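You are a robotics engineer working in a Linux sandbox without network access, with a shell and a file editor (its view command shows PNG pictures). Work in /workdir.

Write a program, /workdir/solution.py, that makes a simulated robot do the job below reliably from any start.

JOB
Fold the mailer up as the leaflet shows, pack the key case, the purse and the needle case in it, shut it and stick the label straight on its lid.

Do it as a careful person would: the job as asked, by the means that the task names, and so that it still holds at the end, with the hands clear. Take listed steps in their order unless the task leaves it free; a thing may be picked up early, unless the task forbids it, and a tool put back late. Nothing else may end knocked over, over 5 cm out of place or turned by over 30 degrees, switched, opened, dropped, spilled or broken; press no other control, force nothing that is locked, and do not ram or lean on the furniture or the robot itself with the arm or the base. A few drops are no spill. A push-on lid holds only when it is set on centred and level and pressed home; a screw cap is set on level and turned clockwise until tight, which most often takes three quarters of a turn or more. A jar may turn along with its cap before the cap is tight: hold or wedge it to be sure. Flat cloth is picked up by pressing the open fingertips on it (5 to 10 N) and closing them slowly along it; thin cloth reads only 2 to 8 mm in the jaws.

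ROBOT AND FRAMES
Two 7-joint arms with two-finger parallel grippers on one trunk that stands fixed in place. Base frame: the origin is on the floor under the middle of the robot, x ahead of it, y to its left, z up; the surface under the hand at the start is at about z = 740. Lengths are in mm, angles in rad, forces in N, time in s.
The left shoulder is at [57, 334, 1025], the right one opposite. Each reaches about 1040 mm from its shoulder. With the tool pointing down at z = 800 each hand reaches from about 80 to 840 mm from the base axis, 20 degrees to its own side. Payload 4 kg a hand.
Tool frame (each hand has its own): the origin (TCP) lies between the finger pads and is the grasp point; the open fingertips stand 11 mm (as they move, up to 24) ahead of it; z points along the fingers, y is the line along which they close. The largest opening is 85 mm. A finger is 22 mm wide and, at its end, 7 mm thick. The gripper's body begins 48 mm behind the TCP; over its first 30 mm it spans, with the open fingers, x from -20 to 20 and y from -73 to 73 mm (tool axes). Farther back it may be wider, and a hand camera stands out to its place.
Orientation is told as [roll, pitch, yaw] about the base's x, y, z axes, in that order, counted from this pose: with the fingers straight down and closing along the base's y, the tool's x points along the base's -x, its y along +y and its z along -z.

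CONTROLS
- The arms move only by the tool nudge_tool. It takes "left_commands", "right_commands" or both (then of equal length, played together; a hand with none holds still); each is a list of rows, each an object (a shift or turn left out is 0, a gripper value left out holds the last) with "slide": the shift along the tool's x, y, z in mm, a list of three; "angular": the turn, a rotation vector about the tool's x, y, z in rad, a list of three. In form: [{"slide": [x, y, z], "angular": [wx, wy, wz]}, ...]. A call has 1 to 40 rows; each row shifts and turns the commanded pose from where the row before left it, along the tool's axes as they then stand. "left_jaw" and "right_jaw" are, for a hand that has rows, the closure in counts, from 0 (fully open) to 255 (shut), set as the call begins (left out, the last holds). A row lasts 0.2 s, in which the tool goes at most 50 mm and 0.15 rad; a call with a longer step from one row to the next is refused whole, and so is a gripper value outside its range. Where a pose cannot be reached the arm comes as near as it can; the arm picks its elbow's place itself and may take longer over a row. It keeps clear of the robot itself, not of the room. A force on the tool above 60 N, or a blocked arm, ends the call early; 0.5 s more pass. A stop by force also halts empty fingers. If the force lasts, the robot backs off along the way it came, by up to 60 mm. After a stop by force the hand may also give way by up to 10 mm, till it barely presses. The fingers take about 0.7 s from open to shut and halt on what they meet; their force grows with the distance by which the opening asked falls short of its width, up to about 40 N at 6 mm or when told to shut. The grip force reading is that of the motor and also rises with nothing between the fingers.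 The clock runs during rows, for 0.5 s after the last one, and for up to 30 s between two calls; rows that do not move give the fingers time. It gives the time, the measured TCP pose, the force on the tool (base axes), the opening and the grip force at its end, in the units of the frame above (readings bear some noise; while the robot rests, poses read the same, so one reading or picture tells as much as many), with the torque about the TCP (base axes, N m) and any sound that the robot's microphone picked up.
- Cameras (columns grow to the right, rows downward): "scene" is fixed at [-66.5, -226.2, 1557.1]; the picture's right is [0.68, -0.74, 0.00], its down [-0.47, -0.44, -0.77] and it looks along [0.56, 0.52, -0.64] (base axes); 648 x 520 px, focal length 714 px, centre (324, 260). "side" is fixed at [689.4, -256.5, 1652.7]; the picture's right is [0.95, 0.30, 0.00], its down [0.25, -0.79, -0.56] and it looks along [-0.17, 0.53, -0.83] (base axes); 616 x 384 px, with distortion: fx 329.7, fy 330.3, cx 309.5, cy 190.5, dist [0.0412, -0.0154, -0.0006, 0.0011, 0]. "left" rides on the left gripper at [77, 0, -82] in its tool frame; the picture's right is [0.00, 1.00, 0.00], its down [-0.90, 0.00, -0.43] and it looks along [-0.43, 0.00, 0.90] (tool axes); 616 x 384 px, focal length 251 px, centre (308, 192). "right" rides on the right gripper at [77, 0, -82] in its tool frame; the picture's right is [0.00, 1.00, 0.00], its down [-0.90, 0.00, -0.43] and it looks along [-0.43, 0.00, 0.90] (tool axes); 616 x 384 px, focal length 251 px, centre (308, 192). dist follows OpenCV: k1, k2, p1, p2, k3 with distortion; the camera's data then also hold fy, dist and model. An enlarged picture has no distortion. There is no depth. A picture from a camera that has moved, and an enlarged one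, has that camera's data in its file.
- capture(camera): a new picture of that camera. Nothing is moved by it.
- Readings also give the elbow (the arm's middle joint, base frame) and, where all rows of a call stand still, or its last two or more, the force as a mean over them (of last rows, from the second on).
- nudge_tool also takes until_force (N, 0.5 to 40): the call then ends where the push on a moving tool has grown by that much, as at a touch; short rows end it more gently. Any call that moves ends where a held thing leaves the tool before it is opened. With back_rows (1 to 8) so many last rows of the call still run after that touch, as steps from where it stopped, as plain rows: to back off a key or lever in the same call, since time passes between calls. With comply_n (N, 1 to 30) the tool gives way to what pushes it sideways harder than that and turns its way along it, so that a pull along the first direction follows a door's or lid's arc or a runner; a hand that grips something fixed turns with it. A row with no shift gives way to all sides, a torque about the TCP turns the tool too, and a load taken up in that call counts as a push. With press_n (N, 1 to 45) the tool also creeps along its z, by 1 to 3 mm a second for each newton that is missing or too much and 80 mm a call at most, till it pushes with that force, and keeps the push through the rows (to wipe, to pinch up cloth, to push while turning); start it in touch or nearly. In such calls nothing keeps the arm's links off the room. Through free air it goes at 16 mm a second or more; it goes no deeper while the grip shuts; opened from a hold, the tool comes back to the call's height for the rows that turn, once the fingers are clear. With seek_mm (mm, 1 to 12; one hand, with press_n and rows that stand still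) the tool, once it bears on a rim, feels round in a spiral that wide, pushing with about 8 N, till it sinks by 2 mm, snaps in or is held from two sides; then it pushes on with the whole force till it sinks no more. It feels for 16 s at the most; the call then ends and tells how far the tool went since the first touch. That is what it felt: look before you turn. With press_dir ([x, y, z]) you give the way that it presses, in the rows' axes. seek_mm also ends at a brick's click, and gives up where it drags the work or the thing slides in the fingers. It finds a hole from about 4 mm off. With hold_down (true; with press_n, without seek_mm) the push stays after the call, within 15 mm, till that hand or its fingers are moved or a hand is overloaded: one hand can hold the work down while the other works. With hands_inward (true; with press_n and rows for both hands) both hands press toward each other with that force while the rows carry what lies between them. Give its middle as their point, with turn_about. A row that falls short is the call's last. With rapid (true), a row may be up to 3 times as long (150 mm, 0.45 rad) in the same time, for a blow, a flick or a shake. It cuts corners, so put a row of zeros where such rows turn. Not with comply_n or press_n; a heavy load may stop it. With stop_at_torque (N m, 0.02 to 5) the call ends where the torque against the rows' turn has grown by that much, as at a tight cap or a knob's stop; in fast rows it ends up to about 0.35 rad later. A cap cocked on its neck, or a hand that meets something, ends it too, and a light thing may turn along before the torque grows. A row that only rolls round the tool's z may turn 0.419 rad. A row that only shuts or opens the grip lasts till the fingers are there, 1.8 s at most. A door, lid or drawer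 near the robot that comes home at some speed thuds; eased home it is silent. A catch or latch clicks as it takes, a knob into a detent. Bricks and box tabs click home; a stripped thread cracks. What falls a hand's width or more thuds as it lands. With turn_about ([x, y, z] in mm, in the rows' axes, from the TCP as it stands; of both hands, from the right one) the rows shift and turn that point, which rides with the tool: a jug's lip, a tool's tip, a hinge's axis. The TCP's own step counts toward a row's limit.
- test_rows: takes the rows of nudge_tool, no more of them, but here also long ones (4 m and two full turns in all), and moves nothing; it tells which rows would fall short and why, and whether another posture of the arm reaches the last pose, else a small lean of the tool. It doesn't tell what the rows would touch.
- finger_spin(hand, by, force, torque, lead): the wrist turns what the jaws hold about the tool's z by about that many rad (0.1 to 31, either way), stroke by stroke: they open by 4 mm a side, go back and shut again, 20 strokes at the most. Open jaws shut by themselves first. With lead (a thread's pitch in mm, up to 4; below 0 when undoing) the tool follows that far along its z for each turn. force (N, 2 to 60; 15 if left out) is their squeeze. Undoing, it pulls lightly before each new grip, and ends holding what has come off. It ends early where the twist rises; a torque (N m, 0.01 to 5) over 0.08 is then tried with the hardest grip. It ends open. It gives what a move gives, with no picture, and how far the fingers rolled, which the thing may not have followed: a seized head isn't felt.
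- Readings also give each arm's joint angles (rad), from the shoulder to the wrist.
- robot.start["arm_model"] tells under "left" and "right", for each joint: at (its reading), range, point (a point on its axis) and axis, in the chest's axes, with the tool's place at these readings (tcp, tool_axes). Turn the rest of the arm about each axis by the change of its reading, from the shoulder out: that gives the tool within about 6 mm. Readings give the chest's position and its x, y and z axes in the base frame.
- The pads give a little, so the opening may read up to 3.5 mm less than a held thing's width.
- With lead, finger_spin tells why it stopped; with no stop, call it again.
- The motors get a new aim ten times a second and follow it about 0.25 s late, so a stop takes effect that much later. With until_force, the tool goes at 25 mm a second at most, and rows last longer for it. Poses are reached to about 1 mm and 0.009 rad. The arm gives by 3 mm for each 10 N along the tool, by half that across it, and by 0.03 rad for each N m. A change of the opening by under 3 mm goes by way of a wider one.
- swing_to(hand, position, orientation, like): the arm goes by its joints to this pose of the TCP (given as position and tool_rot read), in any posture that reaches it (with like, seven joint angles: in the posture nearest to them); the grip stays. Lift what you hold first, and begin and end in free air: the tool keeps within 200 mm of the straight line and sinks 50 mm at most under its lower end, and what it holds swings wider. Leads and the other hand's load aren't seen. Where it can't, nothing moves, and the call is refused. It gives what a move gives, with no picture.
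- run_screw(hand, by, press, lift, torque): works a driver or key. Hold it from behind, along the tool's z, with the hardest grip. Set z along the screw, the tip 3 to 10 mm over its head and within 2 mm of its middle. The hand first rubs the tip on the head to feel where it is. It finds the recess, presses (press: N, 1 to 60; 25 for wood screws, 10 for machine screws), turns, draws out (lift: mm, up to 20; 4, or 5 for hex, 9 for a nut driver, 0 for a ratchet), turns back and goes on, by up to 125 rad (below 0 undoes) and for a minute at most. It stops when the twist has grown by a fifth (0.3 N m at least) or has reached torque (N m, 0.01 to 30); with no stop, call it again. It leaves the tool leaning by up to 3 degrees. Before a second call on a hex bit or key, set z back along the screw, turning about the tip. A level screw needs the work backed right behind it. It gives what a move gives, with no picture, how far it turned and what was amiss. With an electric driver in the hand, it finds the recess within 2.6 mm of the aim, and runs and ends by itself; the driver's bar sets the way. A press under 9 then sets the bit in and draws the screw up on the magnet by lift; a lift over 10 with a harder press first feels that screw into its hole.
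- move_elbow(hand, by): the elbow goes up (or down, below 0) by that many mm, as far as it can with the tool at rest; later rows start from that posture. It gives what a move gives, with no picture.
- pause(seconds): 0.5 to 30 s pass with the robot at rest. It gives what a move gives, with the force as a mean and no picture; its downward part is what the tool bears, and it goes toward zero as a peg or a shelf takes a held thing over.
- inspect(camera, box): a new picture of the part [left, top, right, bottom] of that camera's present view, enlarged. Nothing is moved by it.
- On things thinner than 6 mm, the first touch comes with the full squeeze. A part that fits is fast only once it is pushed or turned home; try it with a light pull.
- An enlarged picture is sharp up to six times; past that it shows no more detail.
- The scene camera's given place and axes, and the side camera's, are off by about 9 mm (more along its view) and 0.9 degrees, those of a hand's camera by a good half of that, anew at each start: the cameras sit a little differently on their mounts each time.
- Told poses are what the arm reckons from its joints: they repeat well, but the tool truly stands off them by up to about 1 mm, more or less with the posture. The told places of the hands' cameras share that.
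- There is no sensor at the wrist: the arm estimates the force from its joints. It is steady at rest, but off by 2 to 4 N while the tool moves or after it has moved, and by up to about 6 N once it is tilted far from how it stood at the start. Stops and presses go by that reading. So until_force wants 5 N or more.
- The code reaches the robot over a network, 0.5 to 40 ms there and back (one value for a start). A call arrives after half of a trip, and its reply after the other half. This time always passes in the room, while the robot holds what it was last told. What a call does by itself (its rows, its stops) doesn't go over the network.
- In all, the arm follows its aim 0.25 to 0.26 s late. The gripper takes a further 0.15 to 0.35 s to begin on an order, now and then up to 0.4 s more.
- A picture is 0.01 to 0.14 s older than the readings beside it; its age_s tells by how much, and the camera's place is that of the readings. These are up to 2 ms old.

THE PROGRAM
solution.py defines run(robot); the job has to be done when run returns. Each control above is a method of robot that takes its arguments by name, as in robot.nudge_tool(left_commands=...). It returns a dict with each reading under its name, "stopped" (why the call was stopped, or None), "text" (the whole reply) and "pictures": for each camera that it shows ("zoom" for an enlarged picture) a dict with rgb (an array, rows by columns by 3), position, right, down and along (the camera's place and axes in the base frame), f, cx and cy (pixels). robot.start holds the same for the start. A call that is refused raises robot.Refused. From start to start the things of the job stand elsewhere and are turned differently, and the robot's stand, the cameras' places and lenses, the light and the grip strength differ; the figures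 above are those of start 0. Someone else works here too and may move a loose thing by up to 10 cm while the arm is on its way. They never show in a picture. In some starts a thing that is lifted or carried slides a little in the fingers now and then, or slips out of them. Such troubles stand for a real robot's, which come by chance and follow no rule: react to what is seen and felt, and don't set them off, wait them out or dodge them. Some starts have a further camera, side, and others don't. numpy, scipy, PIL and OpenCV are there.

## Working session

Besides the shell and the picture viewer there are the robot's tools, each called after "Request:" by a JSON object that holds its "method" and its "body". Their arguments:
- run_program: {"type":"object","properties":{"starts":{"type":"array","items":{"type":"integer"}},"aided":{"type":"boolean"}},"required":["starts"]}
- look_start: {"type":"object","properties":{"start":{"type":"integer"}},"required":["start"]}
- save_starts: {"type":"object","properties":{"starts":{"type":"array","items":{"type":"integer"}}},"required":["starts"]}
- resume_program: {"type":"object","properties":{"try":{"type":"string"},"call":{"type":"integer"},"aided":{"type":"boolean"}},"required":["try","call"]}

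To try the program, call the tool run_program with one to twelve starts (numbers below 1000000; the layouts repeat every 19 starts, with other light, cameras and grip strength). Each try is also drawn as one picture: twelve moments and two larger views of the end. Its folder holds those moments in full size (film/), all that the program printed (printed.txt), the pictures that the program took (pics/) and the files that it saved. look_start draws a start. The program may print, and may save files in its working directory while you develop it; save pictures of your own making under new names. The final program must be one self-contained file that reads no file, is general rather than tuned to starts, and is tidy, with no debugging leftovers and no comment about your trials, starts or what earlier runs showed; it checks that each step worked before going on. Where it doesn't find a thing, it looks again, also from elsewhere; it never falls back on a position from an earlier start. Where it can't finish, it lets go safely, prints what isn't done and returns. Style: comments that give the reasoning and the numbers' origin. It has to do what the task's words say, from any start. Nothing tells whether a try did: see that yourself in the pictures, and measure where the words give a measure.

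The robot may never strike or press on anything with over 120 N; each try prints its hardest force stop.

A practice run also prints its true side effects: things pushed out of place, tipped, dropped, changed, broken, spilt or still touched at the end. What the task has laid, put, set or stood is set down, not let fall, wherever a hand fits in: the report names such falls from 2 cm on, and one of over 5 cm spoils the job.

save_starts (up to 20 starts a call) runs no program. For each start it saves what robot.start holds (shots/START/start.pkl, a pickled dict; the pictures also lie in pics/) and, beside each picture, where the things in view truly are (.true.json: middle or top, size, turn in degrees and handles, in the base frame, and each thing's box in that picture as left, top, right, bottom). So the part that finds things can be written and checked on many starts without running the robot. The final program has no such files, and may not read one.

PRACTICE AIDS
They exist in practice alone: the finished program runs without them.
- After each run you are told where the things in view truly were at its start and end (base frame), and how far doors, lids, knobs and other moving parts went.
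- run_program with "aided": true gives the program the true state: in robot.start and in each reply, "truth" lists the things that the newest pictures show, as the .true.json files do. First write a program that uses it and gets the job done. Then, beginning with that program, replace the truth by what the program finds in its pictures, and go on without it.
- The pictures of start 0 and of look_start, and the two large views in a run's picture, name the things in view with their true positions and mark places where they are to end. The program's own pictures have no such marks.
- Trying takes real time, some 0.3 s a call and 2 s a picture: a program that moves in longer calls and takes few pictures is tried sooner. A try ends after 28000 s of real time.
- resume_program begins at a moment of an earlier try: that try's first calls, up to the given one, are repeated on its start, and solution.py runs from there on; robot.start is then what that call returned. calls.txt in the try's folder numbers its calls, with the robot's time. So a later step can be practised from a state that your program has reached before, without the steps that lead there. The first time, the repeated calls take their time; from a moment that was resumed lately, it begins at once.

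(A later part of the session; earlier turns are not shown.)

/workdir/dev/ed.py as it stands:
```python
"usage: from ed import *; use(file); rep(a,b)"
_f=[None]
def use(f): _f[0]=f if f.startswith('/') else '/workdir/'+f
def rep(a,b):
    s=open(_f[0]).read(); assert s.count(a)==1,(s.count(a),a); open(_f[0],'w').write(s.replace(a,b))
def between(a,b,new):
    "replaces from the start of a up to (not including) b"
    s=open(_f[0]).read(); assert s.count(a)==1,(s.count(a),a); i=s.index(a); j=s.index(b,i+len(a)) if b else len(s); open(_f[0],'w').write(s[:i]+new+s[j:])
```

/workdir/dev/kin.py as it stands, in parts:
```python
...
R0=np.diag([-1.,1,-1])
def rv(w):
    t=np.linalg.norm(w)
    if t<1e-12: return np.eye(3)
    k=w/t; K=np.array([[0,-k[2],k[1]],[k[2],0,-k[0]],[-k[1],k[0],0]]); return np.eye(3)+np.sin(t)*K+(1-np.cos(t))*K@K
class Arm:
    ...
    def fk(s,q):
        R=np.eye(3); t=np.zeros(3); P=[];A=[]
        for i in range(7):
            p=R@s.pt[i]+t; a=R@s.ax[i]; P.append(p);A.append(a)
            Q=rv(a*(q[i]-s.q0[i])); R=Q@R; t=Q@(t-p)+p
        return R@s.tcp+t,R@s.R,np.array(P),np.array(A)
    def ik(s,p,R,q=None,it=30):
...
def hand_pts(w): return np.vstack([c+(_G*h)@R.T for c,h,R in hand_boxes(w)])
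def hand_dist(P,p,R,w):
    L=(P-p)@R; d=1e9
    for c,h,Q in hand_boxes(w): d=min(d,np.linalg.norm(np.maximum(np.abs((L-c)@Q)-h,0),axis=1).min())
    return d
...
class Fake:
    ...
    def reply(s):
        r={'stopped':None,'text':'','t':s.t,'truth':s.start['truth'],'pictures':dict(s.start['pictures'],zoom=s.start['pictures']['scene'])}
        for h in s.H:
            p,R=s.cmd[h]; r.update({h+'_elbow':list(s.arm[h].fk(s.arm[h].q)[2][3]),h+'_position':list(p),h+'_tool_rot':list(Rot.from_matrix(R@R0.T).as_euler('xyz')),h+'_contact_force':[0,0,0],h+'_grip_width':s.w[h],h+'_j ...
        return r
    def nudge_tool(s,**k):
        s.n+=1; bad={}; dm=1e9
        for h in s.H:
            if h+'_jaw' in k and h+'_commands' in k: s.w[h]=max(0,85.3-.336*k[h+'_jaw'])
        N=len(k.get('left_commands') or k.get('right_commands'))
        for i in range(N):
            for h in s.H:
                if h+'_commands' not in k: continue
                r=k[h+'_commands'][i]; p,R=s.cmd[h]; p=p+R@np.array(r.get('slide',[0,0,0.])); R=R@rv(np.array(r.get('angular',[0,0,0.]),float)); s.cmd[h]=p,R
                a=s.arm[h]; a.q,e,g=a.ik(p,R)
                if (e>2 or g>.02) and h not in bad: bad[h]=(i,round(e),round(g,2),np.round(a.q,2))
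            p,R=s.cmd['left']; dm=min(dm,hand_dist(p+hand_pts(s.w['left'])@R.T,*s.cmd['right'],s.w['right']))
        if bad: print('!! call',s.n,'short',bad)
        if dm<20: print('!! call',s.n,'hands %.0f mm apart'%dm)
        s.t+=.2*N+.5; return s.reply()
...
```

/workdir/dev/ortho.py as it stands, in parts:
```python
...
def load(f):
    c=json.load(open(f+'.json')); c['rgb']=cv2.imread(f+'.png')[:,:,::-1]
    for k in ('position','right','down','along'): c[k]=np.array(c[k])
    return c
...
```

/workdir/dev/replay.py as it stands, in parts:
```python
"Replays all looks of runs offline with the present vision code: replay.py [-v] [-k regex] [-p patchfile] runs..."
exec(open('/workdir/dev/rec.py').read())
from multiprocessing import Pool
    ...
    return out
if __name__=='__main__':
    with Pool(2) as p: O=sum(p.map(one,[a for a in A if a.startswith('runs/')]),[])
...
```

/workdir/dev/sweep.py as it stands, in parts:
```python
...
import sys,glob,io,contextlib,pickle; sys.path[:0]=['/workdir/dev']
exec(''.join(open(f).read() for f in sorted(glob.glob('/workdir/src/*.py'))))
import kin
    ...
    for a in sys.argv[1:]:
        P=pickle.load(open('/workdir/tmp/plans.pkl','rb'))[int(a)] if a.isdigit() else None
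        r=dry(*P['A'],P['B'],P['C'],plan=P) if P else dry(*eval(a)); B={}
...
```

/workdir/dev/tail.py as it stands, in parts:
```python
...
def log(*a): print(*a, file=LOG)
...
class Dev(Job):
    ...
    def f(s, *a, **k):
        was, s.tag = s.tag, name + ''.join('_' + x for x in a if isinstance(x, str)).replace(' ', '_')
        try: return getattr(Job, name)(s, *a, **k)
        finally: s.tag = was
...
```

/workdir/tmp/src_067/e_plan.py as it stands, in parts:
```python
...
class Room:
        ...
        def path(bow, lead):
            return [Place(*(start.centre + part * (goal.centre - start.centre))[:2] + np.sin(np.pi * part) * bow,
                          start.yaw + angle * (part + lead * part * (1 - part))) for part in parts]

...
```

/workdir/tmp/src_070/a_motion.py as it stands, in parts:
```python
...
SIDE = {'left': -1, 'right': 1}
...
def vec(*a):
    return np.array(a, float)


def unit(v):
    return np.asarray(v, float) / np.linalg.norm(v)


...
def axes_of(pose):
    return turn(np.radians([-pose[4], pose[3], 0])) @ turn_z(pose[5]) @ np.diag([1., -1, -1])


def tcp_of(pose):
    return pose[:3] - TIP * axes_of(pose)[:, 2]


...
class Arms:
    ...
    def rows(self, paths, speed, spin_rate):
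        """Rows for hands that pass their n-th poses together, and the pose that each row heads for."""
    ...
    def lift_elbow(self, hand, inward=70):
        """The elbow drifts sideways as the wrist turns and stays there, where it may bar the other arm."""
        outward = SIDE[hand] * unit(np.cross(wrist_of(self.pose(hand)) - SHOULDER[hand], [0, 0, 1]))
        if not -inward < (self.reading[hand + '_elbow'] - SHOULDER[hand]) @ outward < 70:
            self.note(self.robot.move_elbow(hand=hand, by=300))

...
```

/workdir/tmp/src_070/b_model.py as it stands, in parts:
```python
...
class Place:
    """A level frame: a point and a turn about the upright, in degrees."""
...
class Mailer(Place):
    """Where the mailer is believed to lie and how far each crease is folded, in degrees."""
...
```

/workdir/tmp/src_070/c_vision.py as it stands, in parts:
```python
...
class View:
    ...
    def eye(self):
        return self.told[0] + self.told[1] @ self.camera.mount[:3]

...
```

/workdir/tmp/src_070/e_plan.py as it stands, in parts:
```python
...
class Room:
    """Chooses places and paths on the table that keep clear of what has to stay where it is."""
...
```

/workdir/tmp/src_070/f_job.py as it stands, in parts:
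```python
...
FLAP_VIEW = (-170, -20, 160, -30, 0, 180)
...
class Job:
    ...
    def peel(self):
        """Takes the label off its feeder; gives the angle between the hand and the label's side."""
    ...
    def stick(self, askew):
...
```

```bash
cd /workdir && cat > dev/lab.py <<'E'
"Label stage on a min-norm kinematic arm: lab.py [-v] [-p patch] layouts..."
import sys,glob,pickle; sys.path[:0]=['/workdir/dev']
exec(''.join(open(f).read() for f in sorted(glob.glob('/workdir/src/*.py'))))
import kin
A=sys.argv[1:]; V='-v' in A
if '-p' in A: exec(open(A[A.index('-p')+1]).read())
np.set_printoptions(precision=0,suppress=True,linewidth=200)
def mn(a,p,R,q,it=6):
    q=q.copy()
    for k in range(it):
        x,Q,P,Ax=a.fk(q); e=np.r_[(p-x)/1000,Rotation.from_matrix(R@Q.T).as_rotvec()]
        if np.abs(e).max()<1e-4: break
        J=np.vstack([np.cross(Ax,x-P).T/1000,Ax.T]); free=np.ones(7)
        for _ in range(3):
            Jf=J*free; dq=Jf.T@np.linalg.solve(Jf@Jf.T+1e-5*np.eye(6),e); dq*=min(1,.2/max(np.abs(dq).max(),1e-9))
            bad=((dq<0)&(q<=a.lim[:,0]+1e-6))|((dq>0)&(q>=a.lim[:,1]-1e-6))
            if not (bad&(free>0)).any(): break
            free[bad]=0
        q=np.clip(q+dq*free,a.lim[:,0],a.lim[:,1])
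    return q
def swivel(a,q,hand):
    P=a.fk(q)[2]; S,E,W=P[1],P[3],P[5]; d=unit(W-S); out=SIDE[hand]*unit(np.cross(d,[0,0,1])); up=unit(vec(0,0,1)-d*d[2])
    return np.degrees(np.arctan2((E-S)@out,(E-S)@up))
class Rob(kin.Fake):
    def __init__(s):
        super().__init__(12); s.log=[]; s.tag=''; s.calls=0
    def reply(s):
        r=super().reply()
        for h in s.H: r[h+'_grip_width']=max(s.w[h],0.3)
        return r
    def show(s,name):
        a=s.arm['right']; s.calls+=1
        if V and np.abs(a.q-getattr(s,'lastq',9)).max()>.03:
            s.lastq=a.q; p,R=s.cmd['right']; print(s.tag,name,p,np.degrees(Rotation.from_matrix(R@kin.R0.T).as_euler('xyz')),a.fk(a.q)[2][3],np.round(a.q,2).tolist(),'sw %.0f'%swivel(a,a.q,'right'))
    def nudge_tool(s,**k):
        hs=[h for h in s.H if h+'_commands' in k]
        for h in hs:
            if h+'_jaw' in k: s.w[h]=max(0,85.3-.336*k[h+'_jaw'])
        for i in range(len(k[hs[0]+'_commands'])):
            for h in hs:
                r=k[h+'_commands'][i]; p0,R0=s.cmd[h]; sl=np.array(r.get('slide',[0,0,0.])); an=np.array(r.get('angular',[0,0,0.]),float)
                if not(sl.any() or an.any()): continue
                a=s.arm[h]
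                for f in(1/3,2/3,1):
                    p,R=p0+R0@sl*f,R0@kin.rv(an*f); a.q=mn(a,p,R,a.q)
                s.cmd[h]=p,R
                s.log.append((s.tag,h,a.q.copy(),np.linalg.norm(a.fk(a.q)[0]-p),swivel(a,a.q,h),a.fk(a.q)[2],{x:(*s.cmd[x],s.w[x]) for x in s.H}))
            s.t+=.2
        s.t+=.5; s.show('nudge'); return s.reply()
    def move_elbow(s,hand,by):
        a=s.arm[hand]; p,R=s.cmd[hand]; z0=a.fk(a.q)[2][3][2]
        for _ in range(200):
            x,Q,P,Ax=a.fk(a.q); n=np.linalg.svd(np.vstack([np.cross(Ax,x-P).T/1000,Ax.T]))[2][-1]
            g=(a.fk(a.q+.01*n)[2][3][2]-P[3][2])/.01
            if (by>0 and abs(g)<25) or abs(P[3][2]-z0)>=abs(by): break
            q=mn(a,p,R,a.q+.03*n*np.sign(g*by))
            if (q<=a.lim[:,0]).any() or (q>=a.lim[:,1]).any(): break
            a.q=q
        s.t+=1.5; s.show('elbow %.0f'%by); return s.reply()
    def swing_to(s,hand,position,orientation,like):
        R=Rotation.from_euler('xyz',orientation).as_matrix()@kin.R0; s.cmd[hand]=np.array(position),R; a=s.arm[hand]; a.q=a.ik(np.array(position),R,np.array(like))[0]; s.show('swing'); return s.reply()
class Dry(Job):
    def view(s,h): s.arms.lift_elbow(h)
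    def look(s,*a,**k): pass
    def held_label(s,e): return e
fit_mailer=find_label=lambda *a,**k:None
def dry(lab,box,H,edge):
    r=Rob(); j=Dry(r); j.mailer=m=Mailer(*box); j.label=Place(*lab,815); j.room=Room(H,edge,j.label)
    for h,pose,q in(('right',m.out((240,-10,170,10,0,0)),[.72,.74,.5,1.21,-.52,1.23,-1.8]),('left',m.out(FLAP_VIEW),[0,.7,0,1.2,0,1.,-1.5])):
        a=r.arm[h]; r.cmd[h]=tcp_of(pose),axes_of(pose); a.q=np.array(q)
        for _ in range(10): a.q=mn(a,*r.cmd[h],a.q)
        j.arms.reading=r.reply(); j.arms.aim[h]=pose; j.arms.lift_elbow(h)
    seq=iter([1,1,0,1,1,1,1]); globals().update(fit_label=lambda *a,**k:next(seq))
    r.tag='peel'; k=j.peel(); r.tag='stick'; j.stick(k); return r,k
def summary(r):
    out=''
    for tag in('peel','stick'):
        L=[l for l in r.log if l[0]==tag and l[1]=='right']; q=np.array([l[2] for l in L]); sw=[l[4] for l in L]
        d=min(min(kin.hand_dist(p+kin.hand_pts(w)@R.T,*l[6]['right']),kin.hand_dist(l[6]['right'][0]+kin.hand_pts(l[6]['right'][2])@l[6]['right'][1].T,p,R,w)) for l in r.log[::3] if l[0]==tag for p,R,w in[l[6]['left']])
        out+=' | %s sw %.0f..%.0f J4 %.2f..%.2f J5 %.1f..%.1f J6 %.2f..%.2f J7 %.1f..%.1f elbow z %.0f y %.0f miss %.0f hands %.0f'%(tag,min(sw),max(sw),*[f(q[:,k]) for k in(3,4,5,6) for f in(np.min,np.max)],min(l[5][3][2] for l in L),min(l[5][3][1] for l in L),max(l[3] for l in L),d)
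    return out
def one(n):
    P=pickle.load(open('/workdir/tmp/plans.pkl','rb'))[n]; r,k=dry(P['lab'],(*P['C'],P['B'][2]),P['H'],P['edge']); return '%d %s k%d t%.0f'%(n,np.array(P['lab']),k,r.t)+summary(r)
if __name__=='__main__':
    from multiprocessing import Pool
    N=[int(a) for a in A if a.isdigit()] or range(19)
    with Pool(1 if V else 2) as p:
        for l in p.imap(one,N): print(l,flush=True)
E
python dev/lab.py -v 0 9 8 2>&1 | cut -c1-250
```

```text
0 [676. -28. -54.] k0 t73 | peel sw -16..19 J4 1.17..2.39 J5 -0.5..0.2 J6 -1.19..1.21 J7 -1.5..1.9 elbow z 1244 y -341 miss 0 hands 5 | stick sw -106..-1 J4 1.00..1.80 J5 -0.5..-0.1 J6 0.13..0.82 J7 -0.1..1.7 elbow z 875 y -217 miss 0 hands 38
9 [695. -72. -91.] k10 t74 | peel sw -62..15 J4 1.17..2.29 J5 -0.5..0.9 J6 -0.78..1.21 J7 -1.5..1.1 elbow z 1102 y -259 miss 0 hands 0 | stick sw -36..4 J4 1.26..1.94 J5 1.0..1.5 J6 0.25..0.90 J7 -1.1..0.1 elbow z 1080 y -213 miss 0 hands 36
8 [670.  39. -60.] k10 t76 | peel sw -17..20 J4 1.12..2.30 J5 -0.5..0.2 J6 -1.11..1.23 J7 -1.5..1.8 elbow z 1240 y -320 miss 0 hands 33 | stick sw -109..5 J4 1.19..1.90 J5 -0.6..-0.0 J6 0.05..0.54 J7 0.1..1.6 elbow z 855 y -221 miss 0 hands 30
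peel nudge [573.  -8. 934.] [  0. -10.  86.] [ 279. -141. 1330.] [0.73, 0.75, 0.5, 1.19, -0.53, 1.23, -1.83] sw -20
peel nudge [573.  -8. 934.] [ -4.  -9. 108.] [ 284. -152. 1334.] [0.69, 0.74, 0.42, 1.19, -0.47, 1.21, -1.49] sw -16
peel nudge [573.  -8. 934.] [-10.  -0. 174.] [ 299. -186. 1340.] [0.56, 0.72, 0.16, 1.18, -0.28, 1.17, -0.45] sw -5
peel nudge [573.  -8. 934.] [  -7.    7. -142.] [ 310. -208. 1340.] [0.47, 0.72, -0.02, 1.18, -0.15, 1.15, 0.23] sw 2
peel nudge [573.  -8. 934.] [  -4.    9. -120.] [ 317. -219. 1339.] [0.43, 0.73, -0.11, 1.18, -0.08, 1.15, 0.57] sw 6
peel nudge [573.  -8. 934.] [  6.   8. -54.] [ 337. -252. 1332.] [0.29, 0.76, -0.39, 1.17, 0.14, 1.15, 1.58] sw 17
peel nudge [565. -41. 953.] [ 37.   4. -53.] [ 244. -322. 1403.] [0.08, 0.46, -0.47, 1.89, 0.12, 0.21, 1.65] sw 13
peel nudge [561. -72. 917.] [ 68.   0. -54.] [ 346. -331. 1334.] [0.02, 0.75, -0.4, 2.39, 0.19, -1.08, 1.85] sw 17
peel nudge [587. -53. 844.] [ 68.   0. -54.] [ 410. -308. 1257.] [0.08, 0.99, -0.36, 2.27, 0.21, -1.19, 1.91] sw 19
peel nudge [613. -34. 831.] [ 68.   0. -54.] [ 417. -297. 1244.] [0.11, 1.03, -0.36, 2.17, 0.19, -1.13, 1.9] sw 19
peel nudge [629. -23. 852.] [ 28.   0. -54.] [ 316. -226. 1342.] [0.4, 0.72, -0.08, 1.62, -0.09, 0.33, 1.83] sw 4
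peel nudge [602. -42. 920.] [ 33.   0. -54.] [ 264. -265. 1387.] [0.33, 0.54, -0.14, 1.76, -0.11, 0.28, 1.86] sw 5
stick nudge [574. 118. 924.] [ 52.  -6. -79.] [  67.   14. 1268.] [1.57, 0.94, 1.02, 1.67, -0.29, 0.2, 1.01] sw -44
stick nudge [551. 250. 857.] [ 88.  -0. -94.] [  7.  65. 887.] [1.74, 1.89, 1.72, 1.02, -0.36, 0.8, -0.02] sw -105
stick nudge [550. 251. 834.] [ 58.  -0. -94.] [  36.   89. 1052.] [1.65, 1.49, 1.35, 1.06, -0.49, 0.75, 0.42] sw -76
stick nudge [553. 250. 840.] [ 52.  -0. -94.] [  58.   87. 1086.] [1.6, 1.41, 1.28, 1.03, -0.51, 0.8, 0.51] sw -71
stick nudge [533. 252. 855.] [ 52.  -0. -94.] [  40.   84. 1097.] [1.64, 1.38, 1.3, 1.06, -0.5, 0.82, 0.51] sw -71
stick nudge [458. 107. 974.] [ 52.  -0. -94.] [ -70.   11. 1235.] [1.96, 1.03, 1.4, 1.7, -0.41, 0.6, 0.75] sw -62
peel nudge [573.  -8. 934.] [  0. -10.  86.] [ 279. -141. 1330.] [0.73, 0.75, 0.5, 1.19, -0.53, 1.23, -1.83] sw -20
peel nudge [573.  -8. 934.] [ -7.  -7. 129.] [ 288. -162. 1336.] [0.65, 0.73, 0.34, 1.19, -0.41, 1.2, -1.17] sw -13
peel nudge [573.  -8. 934.] [-10.  -1. 170.] [ 298. -184. 1340.] [0.57, 0.72, 0.17, 1.18, -0.29, 1.17, -0.51] sw -6
peel nudge [573.  -8. 934.] [  -8.    6. -148.] [ 309. -206. 1340.] [0.48, 0.72, -0.0, 1.18, -0.16, 1.15, 0.14] sw 1
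peel nudge [573.  -8. 934.] [  2.  10. -84.] [ 328. -237. 1336.] [0.35, 0.74, -0.26, 1.17, 0.04, 1.15, 1.12] sw 12
peel nudge [573. -31. 953.] [ 35.   7. -82.] [ 199. -218. 1406.] [0.71, 0.44, 0.12, 1.83, 0.43, 0.31, 0.68] sw -3
peel nudge [578. -54. 917.] [ 68.   3. -82.] [  78.   53. 1199.] [1.55, 1.13, 1.22, 2.29, 0.1, -0.72, 0.34] sw -57
peel nudge [610. -48. 844.] [ 68.   3. -82.] [ 116.   77. 1116.] [1.46, 1.34, 1.11, 2.18, -0.03, -0.78, 0.28] sw -61
peel nudge [642. -43. 831.] [ 68.   3. -82.] [ 142.   75. 1102.] [1.39, 1.37, 1.1, 2.08, -0.02, -0.75, 0.28] sw -62
peel nudge [661. -43. 852.] [ 28.   9. -86.] [ 344. -257. 1327.] [0.27, 0.77, -0.34, 1.57, 0.8, 0.41, 0.46] sw 14
peel nudge [628. -43. 920.] [ 33.   8. -86.] [ 281. -256. 1375.] [0.35, 0.59, -0.28, 1.7, 0.84, 0.4, 0.36] sw 10
stick nudge [582. 131. 923.] [ 57.   5. -84.] [ 142.  -34. 1313.] [1.32, 0.81, 0.51, 1.68, 1.49, 0.39, -0.8] sw -20
stick nudge [551. 246. 857.] [ 88.  -0. -84.] [  71.   85. 1097.] [1.56, 1.39, 0.63, 1.29, 1.48, 0.89, -1.1] sw -36
stick nudge [550. 246. 834.] [ 58.   5. -85.] [ 151.   34. 1216.] [1.34, 1.09, 0.33, 1.31, 1.25, 0.62, -0.68] sw -16
stick nudge [553. 246. 840.] [ 52.   6. -86.] [ 180.   13. 1237.] [1.25, 1.04, 0.23, 1.28, 1.15, 0.62, -0.5] sw -10
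stick nudge [533. 243. 855.] [ 52.   6. -86.] [ 166.    8. 1253.] [1.28, 1.0, 0.22, 1.33, 1.15, 0.64, -0.51] sw -10
stick nudge [458.  82. 973.] [ 52.   6. -86.] [  96. -130. 1393.] [1.42, 0.5, 0.34, 1.94, 1.33, 0.6, -0.68] sw -9
peel nudge [573.  12. 934.] [  0. -10.  86.] [ 280. -132. 1323.] [0.75, 0.77, 0.5, 1.15, -0.53, 1.25, -1.87] sw -20
peel nudge [573.  12. 934.] [ -4.  -9. 108.] [ 285. -142. 1327.] [0.72, 0.76, 0.42, 1.14, -0.47, 1.23, -1.52] sw -17
peel nudge [573.  12. 934.] [ -9.  -4. 153.] [ 295. -164. 1332.] [0.63, 0.75, 0.25, 1.14, -0.34, 1.2, -0.82] sw -9
peel nudge [573.  12. 934.] [  -9.    4. -164.] [ 307. -186. 1334.] [0.55, 0.74, 0.07, 1.13, -0.21, 1.18, -0.13] sw -2
peel nudge [573.  12. 934.] [  -4.    9. -119.] [ 319. -207. 1333.] [0.46, 0.75, -0.11, 1.13, -0.08, 1.16, 0.56] sw 5
peel nudge [573.  12. 934.] [  7.   7. -52.] [ 340. -239. 1325.] [0.33, 0.78, -0.38, 1.12, 0.14, 1.17, 1.58] sw 17
peel nudge [565.   1. 953.] [ 38.   6. -51.] [ 259. -308. 1395.] [0.14, 0.5, -0.47, 1.82, 0.11, 0.23, 1.64] sw 14
peel nudge [560.  -7. 917.] [ 68.   3. -50.] [ 350. -300. 1328.] [0.12, 0.77, -0.43, 2.3, 0.17, -1.01, 1.8] sw 18
peel nudge [585.  14. 844.] [ 68.   3. -50.] [ 408. -272. 1254.] [0.18, 1.0, -0.38, 2.17, 0.19, -1.11, 1.84] sw 20
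peel nudge [609.  35. 831.] [ 68.   3. -50.] [ 415. -261. 1240.] [0.21, 1.04, -0.38, 2.06, 0.18, -1.04, 1.84] sw 20
peel nudge [625.  45. 852.] [ 28.   9. -54.] [ 344. -233. 1320.] [0.35, 0.8, -0.26, 1.49, -0.04, 0.39, 1.7] sw 11
peel nudge [597.  28. 920.] [ 33.   8. -54.] [ 294. -265. 1369.] [0.29, 0.62, -0.31, 1.65, -0.05, 0.32, 1.71] sw 11
stick nudge [569. 171. 923.] [ 55.   0. -74.] [  76.   11. 1271.] [1.55, 0.93, 0.93, 1.65, -0.28, 0.07, 0.96] sw -40
stick nudge [551. 266. 857.] [ 88.   0. -84.] [-15.  54. 870.] [1.8, 1.93, 1.73, 1.21, -0.49, 0.51, 0.09] sw -108
stick nudge [550. 266. 834.] [ 58.   5. -85.] [  23.   86. 1081.] [1.68, 1.42, 1.25, 1.25, -0.55, 0.44, 0.55] sw -69
stick nudge [553. 266. 840.] [ 52.   6. -86.] [  49.   80. 1120.] [1.62, 1.33, 1.16, 1.21, -0.55, 0.49, 0.64] sw -62
stick nudge [533. 263. 855.] [ 52.   6. -86.] [  29.   76. 1133.] [1.67, 1.3, 1.18, 1.26, -0.54, 0.5, 0.64] sw -62
stick nudge [458. 102. 973.] [ 52.   6. -86.] [ -55.  -26. 1293.] [1.96, 0.87, 1.29, 1.9, -0.43, 0.27, 0.86] sw -50
```

```bash
cd /workdir && cat > tmp/w1.py <<'E'
import sys,glob,pickle,numpy as np; sys.path[:0]=['/workdir/dev']
import kin
np.set_printoptions(precision=3,suppress=True,linewidth=200)
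F=kin.Fake(12); rows=[]; meta=[]
for run in sorted(glob.glob('runs/070_start*')):
    t=pickle.load(open(run+'/trace.pkl','rb'))
    for (n0,_,a,_),(n,name,b,k) in zip(t,t[1:]):
        if name!='nudge_tool' or b['stopped'] or 'press_n' in k: continue
        for h in F.H:
            q0,q1=np.array(a[h+'_joint angles']),np.array(b[h+'_joint angles']); d=q1-q0
            if not .1<np.abs(d).max()<.8: continue
            x,Q,P,A=F.arm[h].fk((q0+q1)/2); nv=np.linalg.svd(np.vstack([np.cross(A,x-P).T/1000,A.T]))[2][-1]
            rows.append(nv*d/np.linalg.norm(d)); meta.append((nv*(q0+q1)/2,np.linalg.norm(d),b['t']-a['t'],h))
M=np.array(rows); print(M.shape); w=np.ones(len(M))
for it in range(20):
    X=M*w[:,None]; idx=[1,2,3,4,5,6]; c=np.linalg.lstsq(X[:,idx],-X[:,0],rcond=None)[0]; W=np.r_[1,c]; r=M@W; w=1/np.sqrt(1+(r/.02)**2)
print(W,np.percentile(np.abs(r),[50,75,90]),np.percentile(np.abs(M.sum(1)),[50,75,90]))
E
python tmp/w1.py
```

```text
(2300, 7)
[ 1.     0.018 -0.352  0.08   0.199  0.461  0.087] [0.03  0.066 0.148] [0.025 0.073 0.62 ]
```

```bash
cd /workdir && cat >> tmp/w1.py <<'E'
rate=np.array([m[1]/max(m[2]-.5,.2) for m in meta]); r=M.sum(1)
for lo,hi in((0,.1),(.1,.2),(.2,.4),(.4,.6),(.6,.8),(.8,1.1),(1.1,1.5),(1.5,9)):
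    k=(rate>lo)&(rate<=hi)
    if k.any(): print(lo,hi,k.sum(),np.percentile(np.abs(r[k]),[50,75,90]))
E
python tmp/w1.py
```

```text
(2300, 7)
[ 1.     0.018 -0.352  0.08   0.199  0.461  0.087] [0.03  0.066 0.148] [0.025 0.073 0.62 ]
0 0.1 96 [0.023 0.05  0.074]
0.1 0.2 327 [0.016 0.046 0.078]
0.2 0.4 564 [0.019 0.04  0.082]
0.4 0.6 528 [0.019 0.044 0.083]
0.6 0.8 303 [0.02  0.046 0.092]
0.8 1.1 142 [0.059 0.15  0.577]
1.1 1.5 134 [0.608 0.632 0.643]
1.5 9 206 [0.63  0.64  0.651]
```

```bash
cd /workdir && python - <<'E'
import sys; sys.path.insert(0,'/workdir/dev')
from ed import *
use('dev/lab.py')
rep('''                    p,R=p0+R0@sl*f,R0@kin.rv(an*f); a.q=mn(a,p,R,a.q)
''','''                    p,R=p0+R0@sl*f,R0@kin.rv(an*f); q=mn(a,p,R,a.q); dq=q-a.q
                    if np.abs(dq).max()>VMAX:
                        x,Q,P,Ax=a.fk(q); n=np.linalg.svd(np.vstack([np.cross(Ax,x-P).T/1000,Ax.T]))[2][-1]; ts=np.linspace(-.15,.15,61)
                        c=np.maximum(np.abs(dq+ts[:,None]*n).max(1),VMAX)+1e-3*np.abs(ts); q=mn(a,p,R,np.clip(q+ts[c.argmin()]*n,a.lim[:,0],a.lim[:,1]))
                    a.q=q
''')
rep("def mn(","VMAX=.081\ndef mn(")
rep("def view(s,h): s.arms.lift_elbow(h)","def view(s,h): s.arms.lift_elbow(h)")
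E
python dev/lab.py -v 9 2>&1 | cut -c1-250
```

```text
9 [695. -72. -91.] k10 t80 | peel sw -31..49 J4 1.15..2.25 J5 -0.3..2.6 J6 -0.53..1.29 J7 -1.6..0.7 elbow z 1250 y -340 miss 0 hands 0 | stick sw -118..-30 J4 1.27..1.96 J5 2.0..2.4 J6 -0.54..-0.13 J7 -2.9..-1.3 elbow z 822 y -80 miss 0 hands 36
peel nudge [573.  -8. 934.] [  0. -10.  86.] [ 279. -141. 1330.] [0.73, 0.75, 0.5, 1.19, -0.53, 1.23, -1.83] sw -20
peel nudge [573.  -8. 934.] [ -7.  -7. 129.] [ 309. -205. 1340.] [0.49, 0.72, 0.0, 1.18, -0.17, 1.15, -1.33] sw 1
peel nudge [573.  -8. 934.] [-10.  -1. 170.] [ 345. -263. 1327.] [0.25, 0.78, -0.48, 1.17, 0.21, 1.16, -0.83] sw 21
peel elbow 300 [573.  -8. 934.] [-10.  -1. 170.] [ 332. -244. 1334.] [0.33, 0.75, -0.32, 1.17, 0.08, 1.15, -0.75] sw 14
peel nudge [573.  -8. 934.] [  -8.    6. -148.] [ 373. -298. 1304.] [0.12, 0.86, -0.8, 1.16, 0.47, 1.21, -0.26] sw 36
peel elbow 300 [573.  -8. 934.] [  -8.    6. -148.] [ 333. -246. 1334.] [0.32, 0.75, -0.33, 1.17, 0.09, 1.15, -0.02] sw 15
peel nudge [573.  -8. 934.] [  2.  10. -84.] [ 398. -323. 1275.] [0.05, 0.95, -1.05, 1.15, 0.7, 1.29, 0.71] sw 49
peel nudge [573. -31. 953.] [ 35.   7. -82.] [ 277. -311. 1385.] [0.12, 0.55, -0.73, 1.81, 1.21, 0.61, 0.06] sw 23
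peel elbow 300 [573. -31. 953.] [ 35.   7. -82.] [ 251. -283. 1397.] [0.27, 0.49, -0.5, 1.81, 1.05, 0.5, 0.17] sw 15
peel nudge [578. -54. 917.] [ 68.   3. -82.] [ 306. -185. 1334.] [0.55, 0.75, -0.3, 2.25, 2.45, 1.19, -1.36] sw 13
peel nudge [610. -48. 844.] [ 68.   3. -82.] [ 361. -159. 1264.] [0.53, 0.97, -0.26, 2.15, 2.56, 1.27, -1.42] sw 13
peel nudge [642. -43. 831.] [ 68.   3. -82.] [ 374. -163. 1250.] [0.5, 1.01, -0.24, 2.05, 2.6, 1.2, -1.4] sw 13
peel nudge [661. -43. 852.] [ 28.   9. -86.] [ 260.  -84. 1302.] [0.91, 0.84, 0.75, 1.6, 2.09, -0.52, -1.19] sw -31
peel nudge [628. -43. 920.] [ 33.   8. -86.] [ 197.  -96. 1347.] [1.07, 0.69, 0.85, 1.73, 2.16, -0.46, -1.23] sw -30
stick nudge [582. 131. 923.] [ 57.   5. -84.] [  40.   45. 1216.] [1.65, 1.09, 1.19, 1.69, 2.03, -0.17, -1.65] sw -55
stick elbow 300 [582. 131. 923.] [ 57.   5. -84.] [  50.   35. 1234.] [1.62, 1.04, 1.1, 1.69, 2.38, -0.11, -1.96] sw -50
stick nudge [551. 246. 857.] [ 88.  -0. -84.] [-16.  39. 837.] [1.81, 2.02, 1.84, 1.3, 2.36, -0.52, -2.85] sw -116
stick nudge [550. 246. 834.] [ 58.   5. -85.] [   6.   87. 1053.] [1.73, 1.49, 1.38, 1.33, 2.25, -0.46, -2.32] sw -78
stick nudge [553. 246. 840.] [ 52.   6. -86.] [  28.   84. 1093.] [1.67, 1.39, 1.32, 1.3, 2.24, -0.52, -2.24] sw -72
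stick nudge [533. 243. 855.] [ 52.   6. -86.] [   8.   80. 1105.] [1.72, 1.37, 1.34, 1.35, 2.25, -0.53, -2.24] sw -72
stick nudge [458.  82. 973.] [ 52.   6. -86.] [ -70.  -19. 1277.] [2.0, 0.91, 1.4, 1.96, 2.32, -0.29, -1.89] sw -56
```

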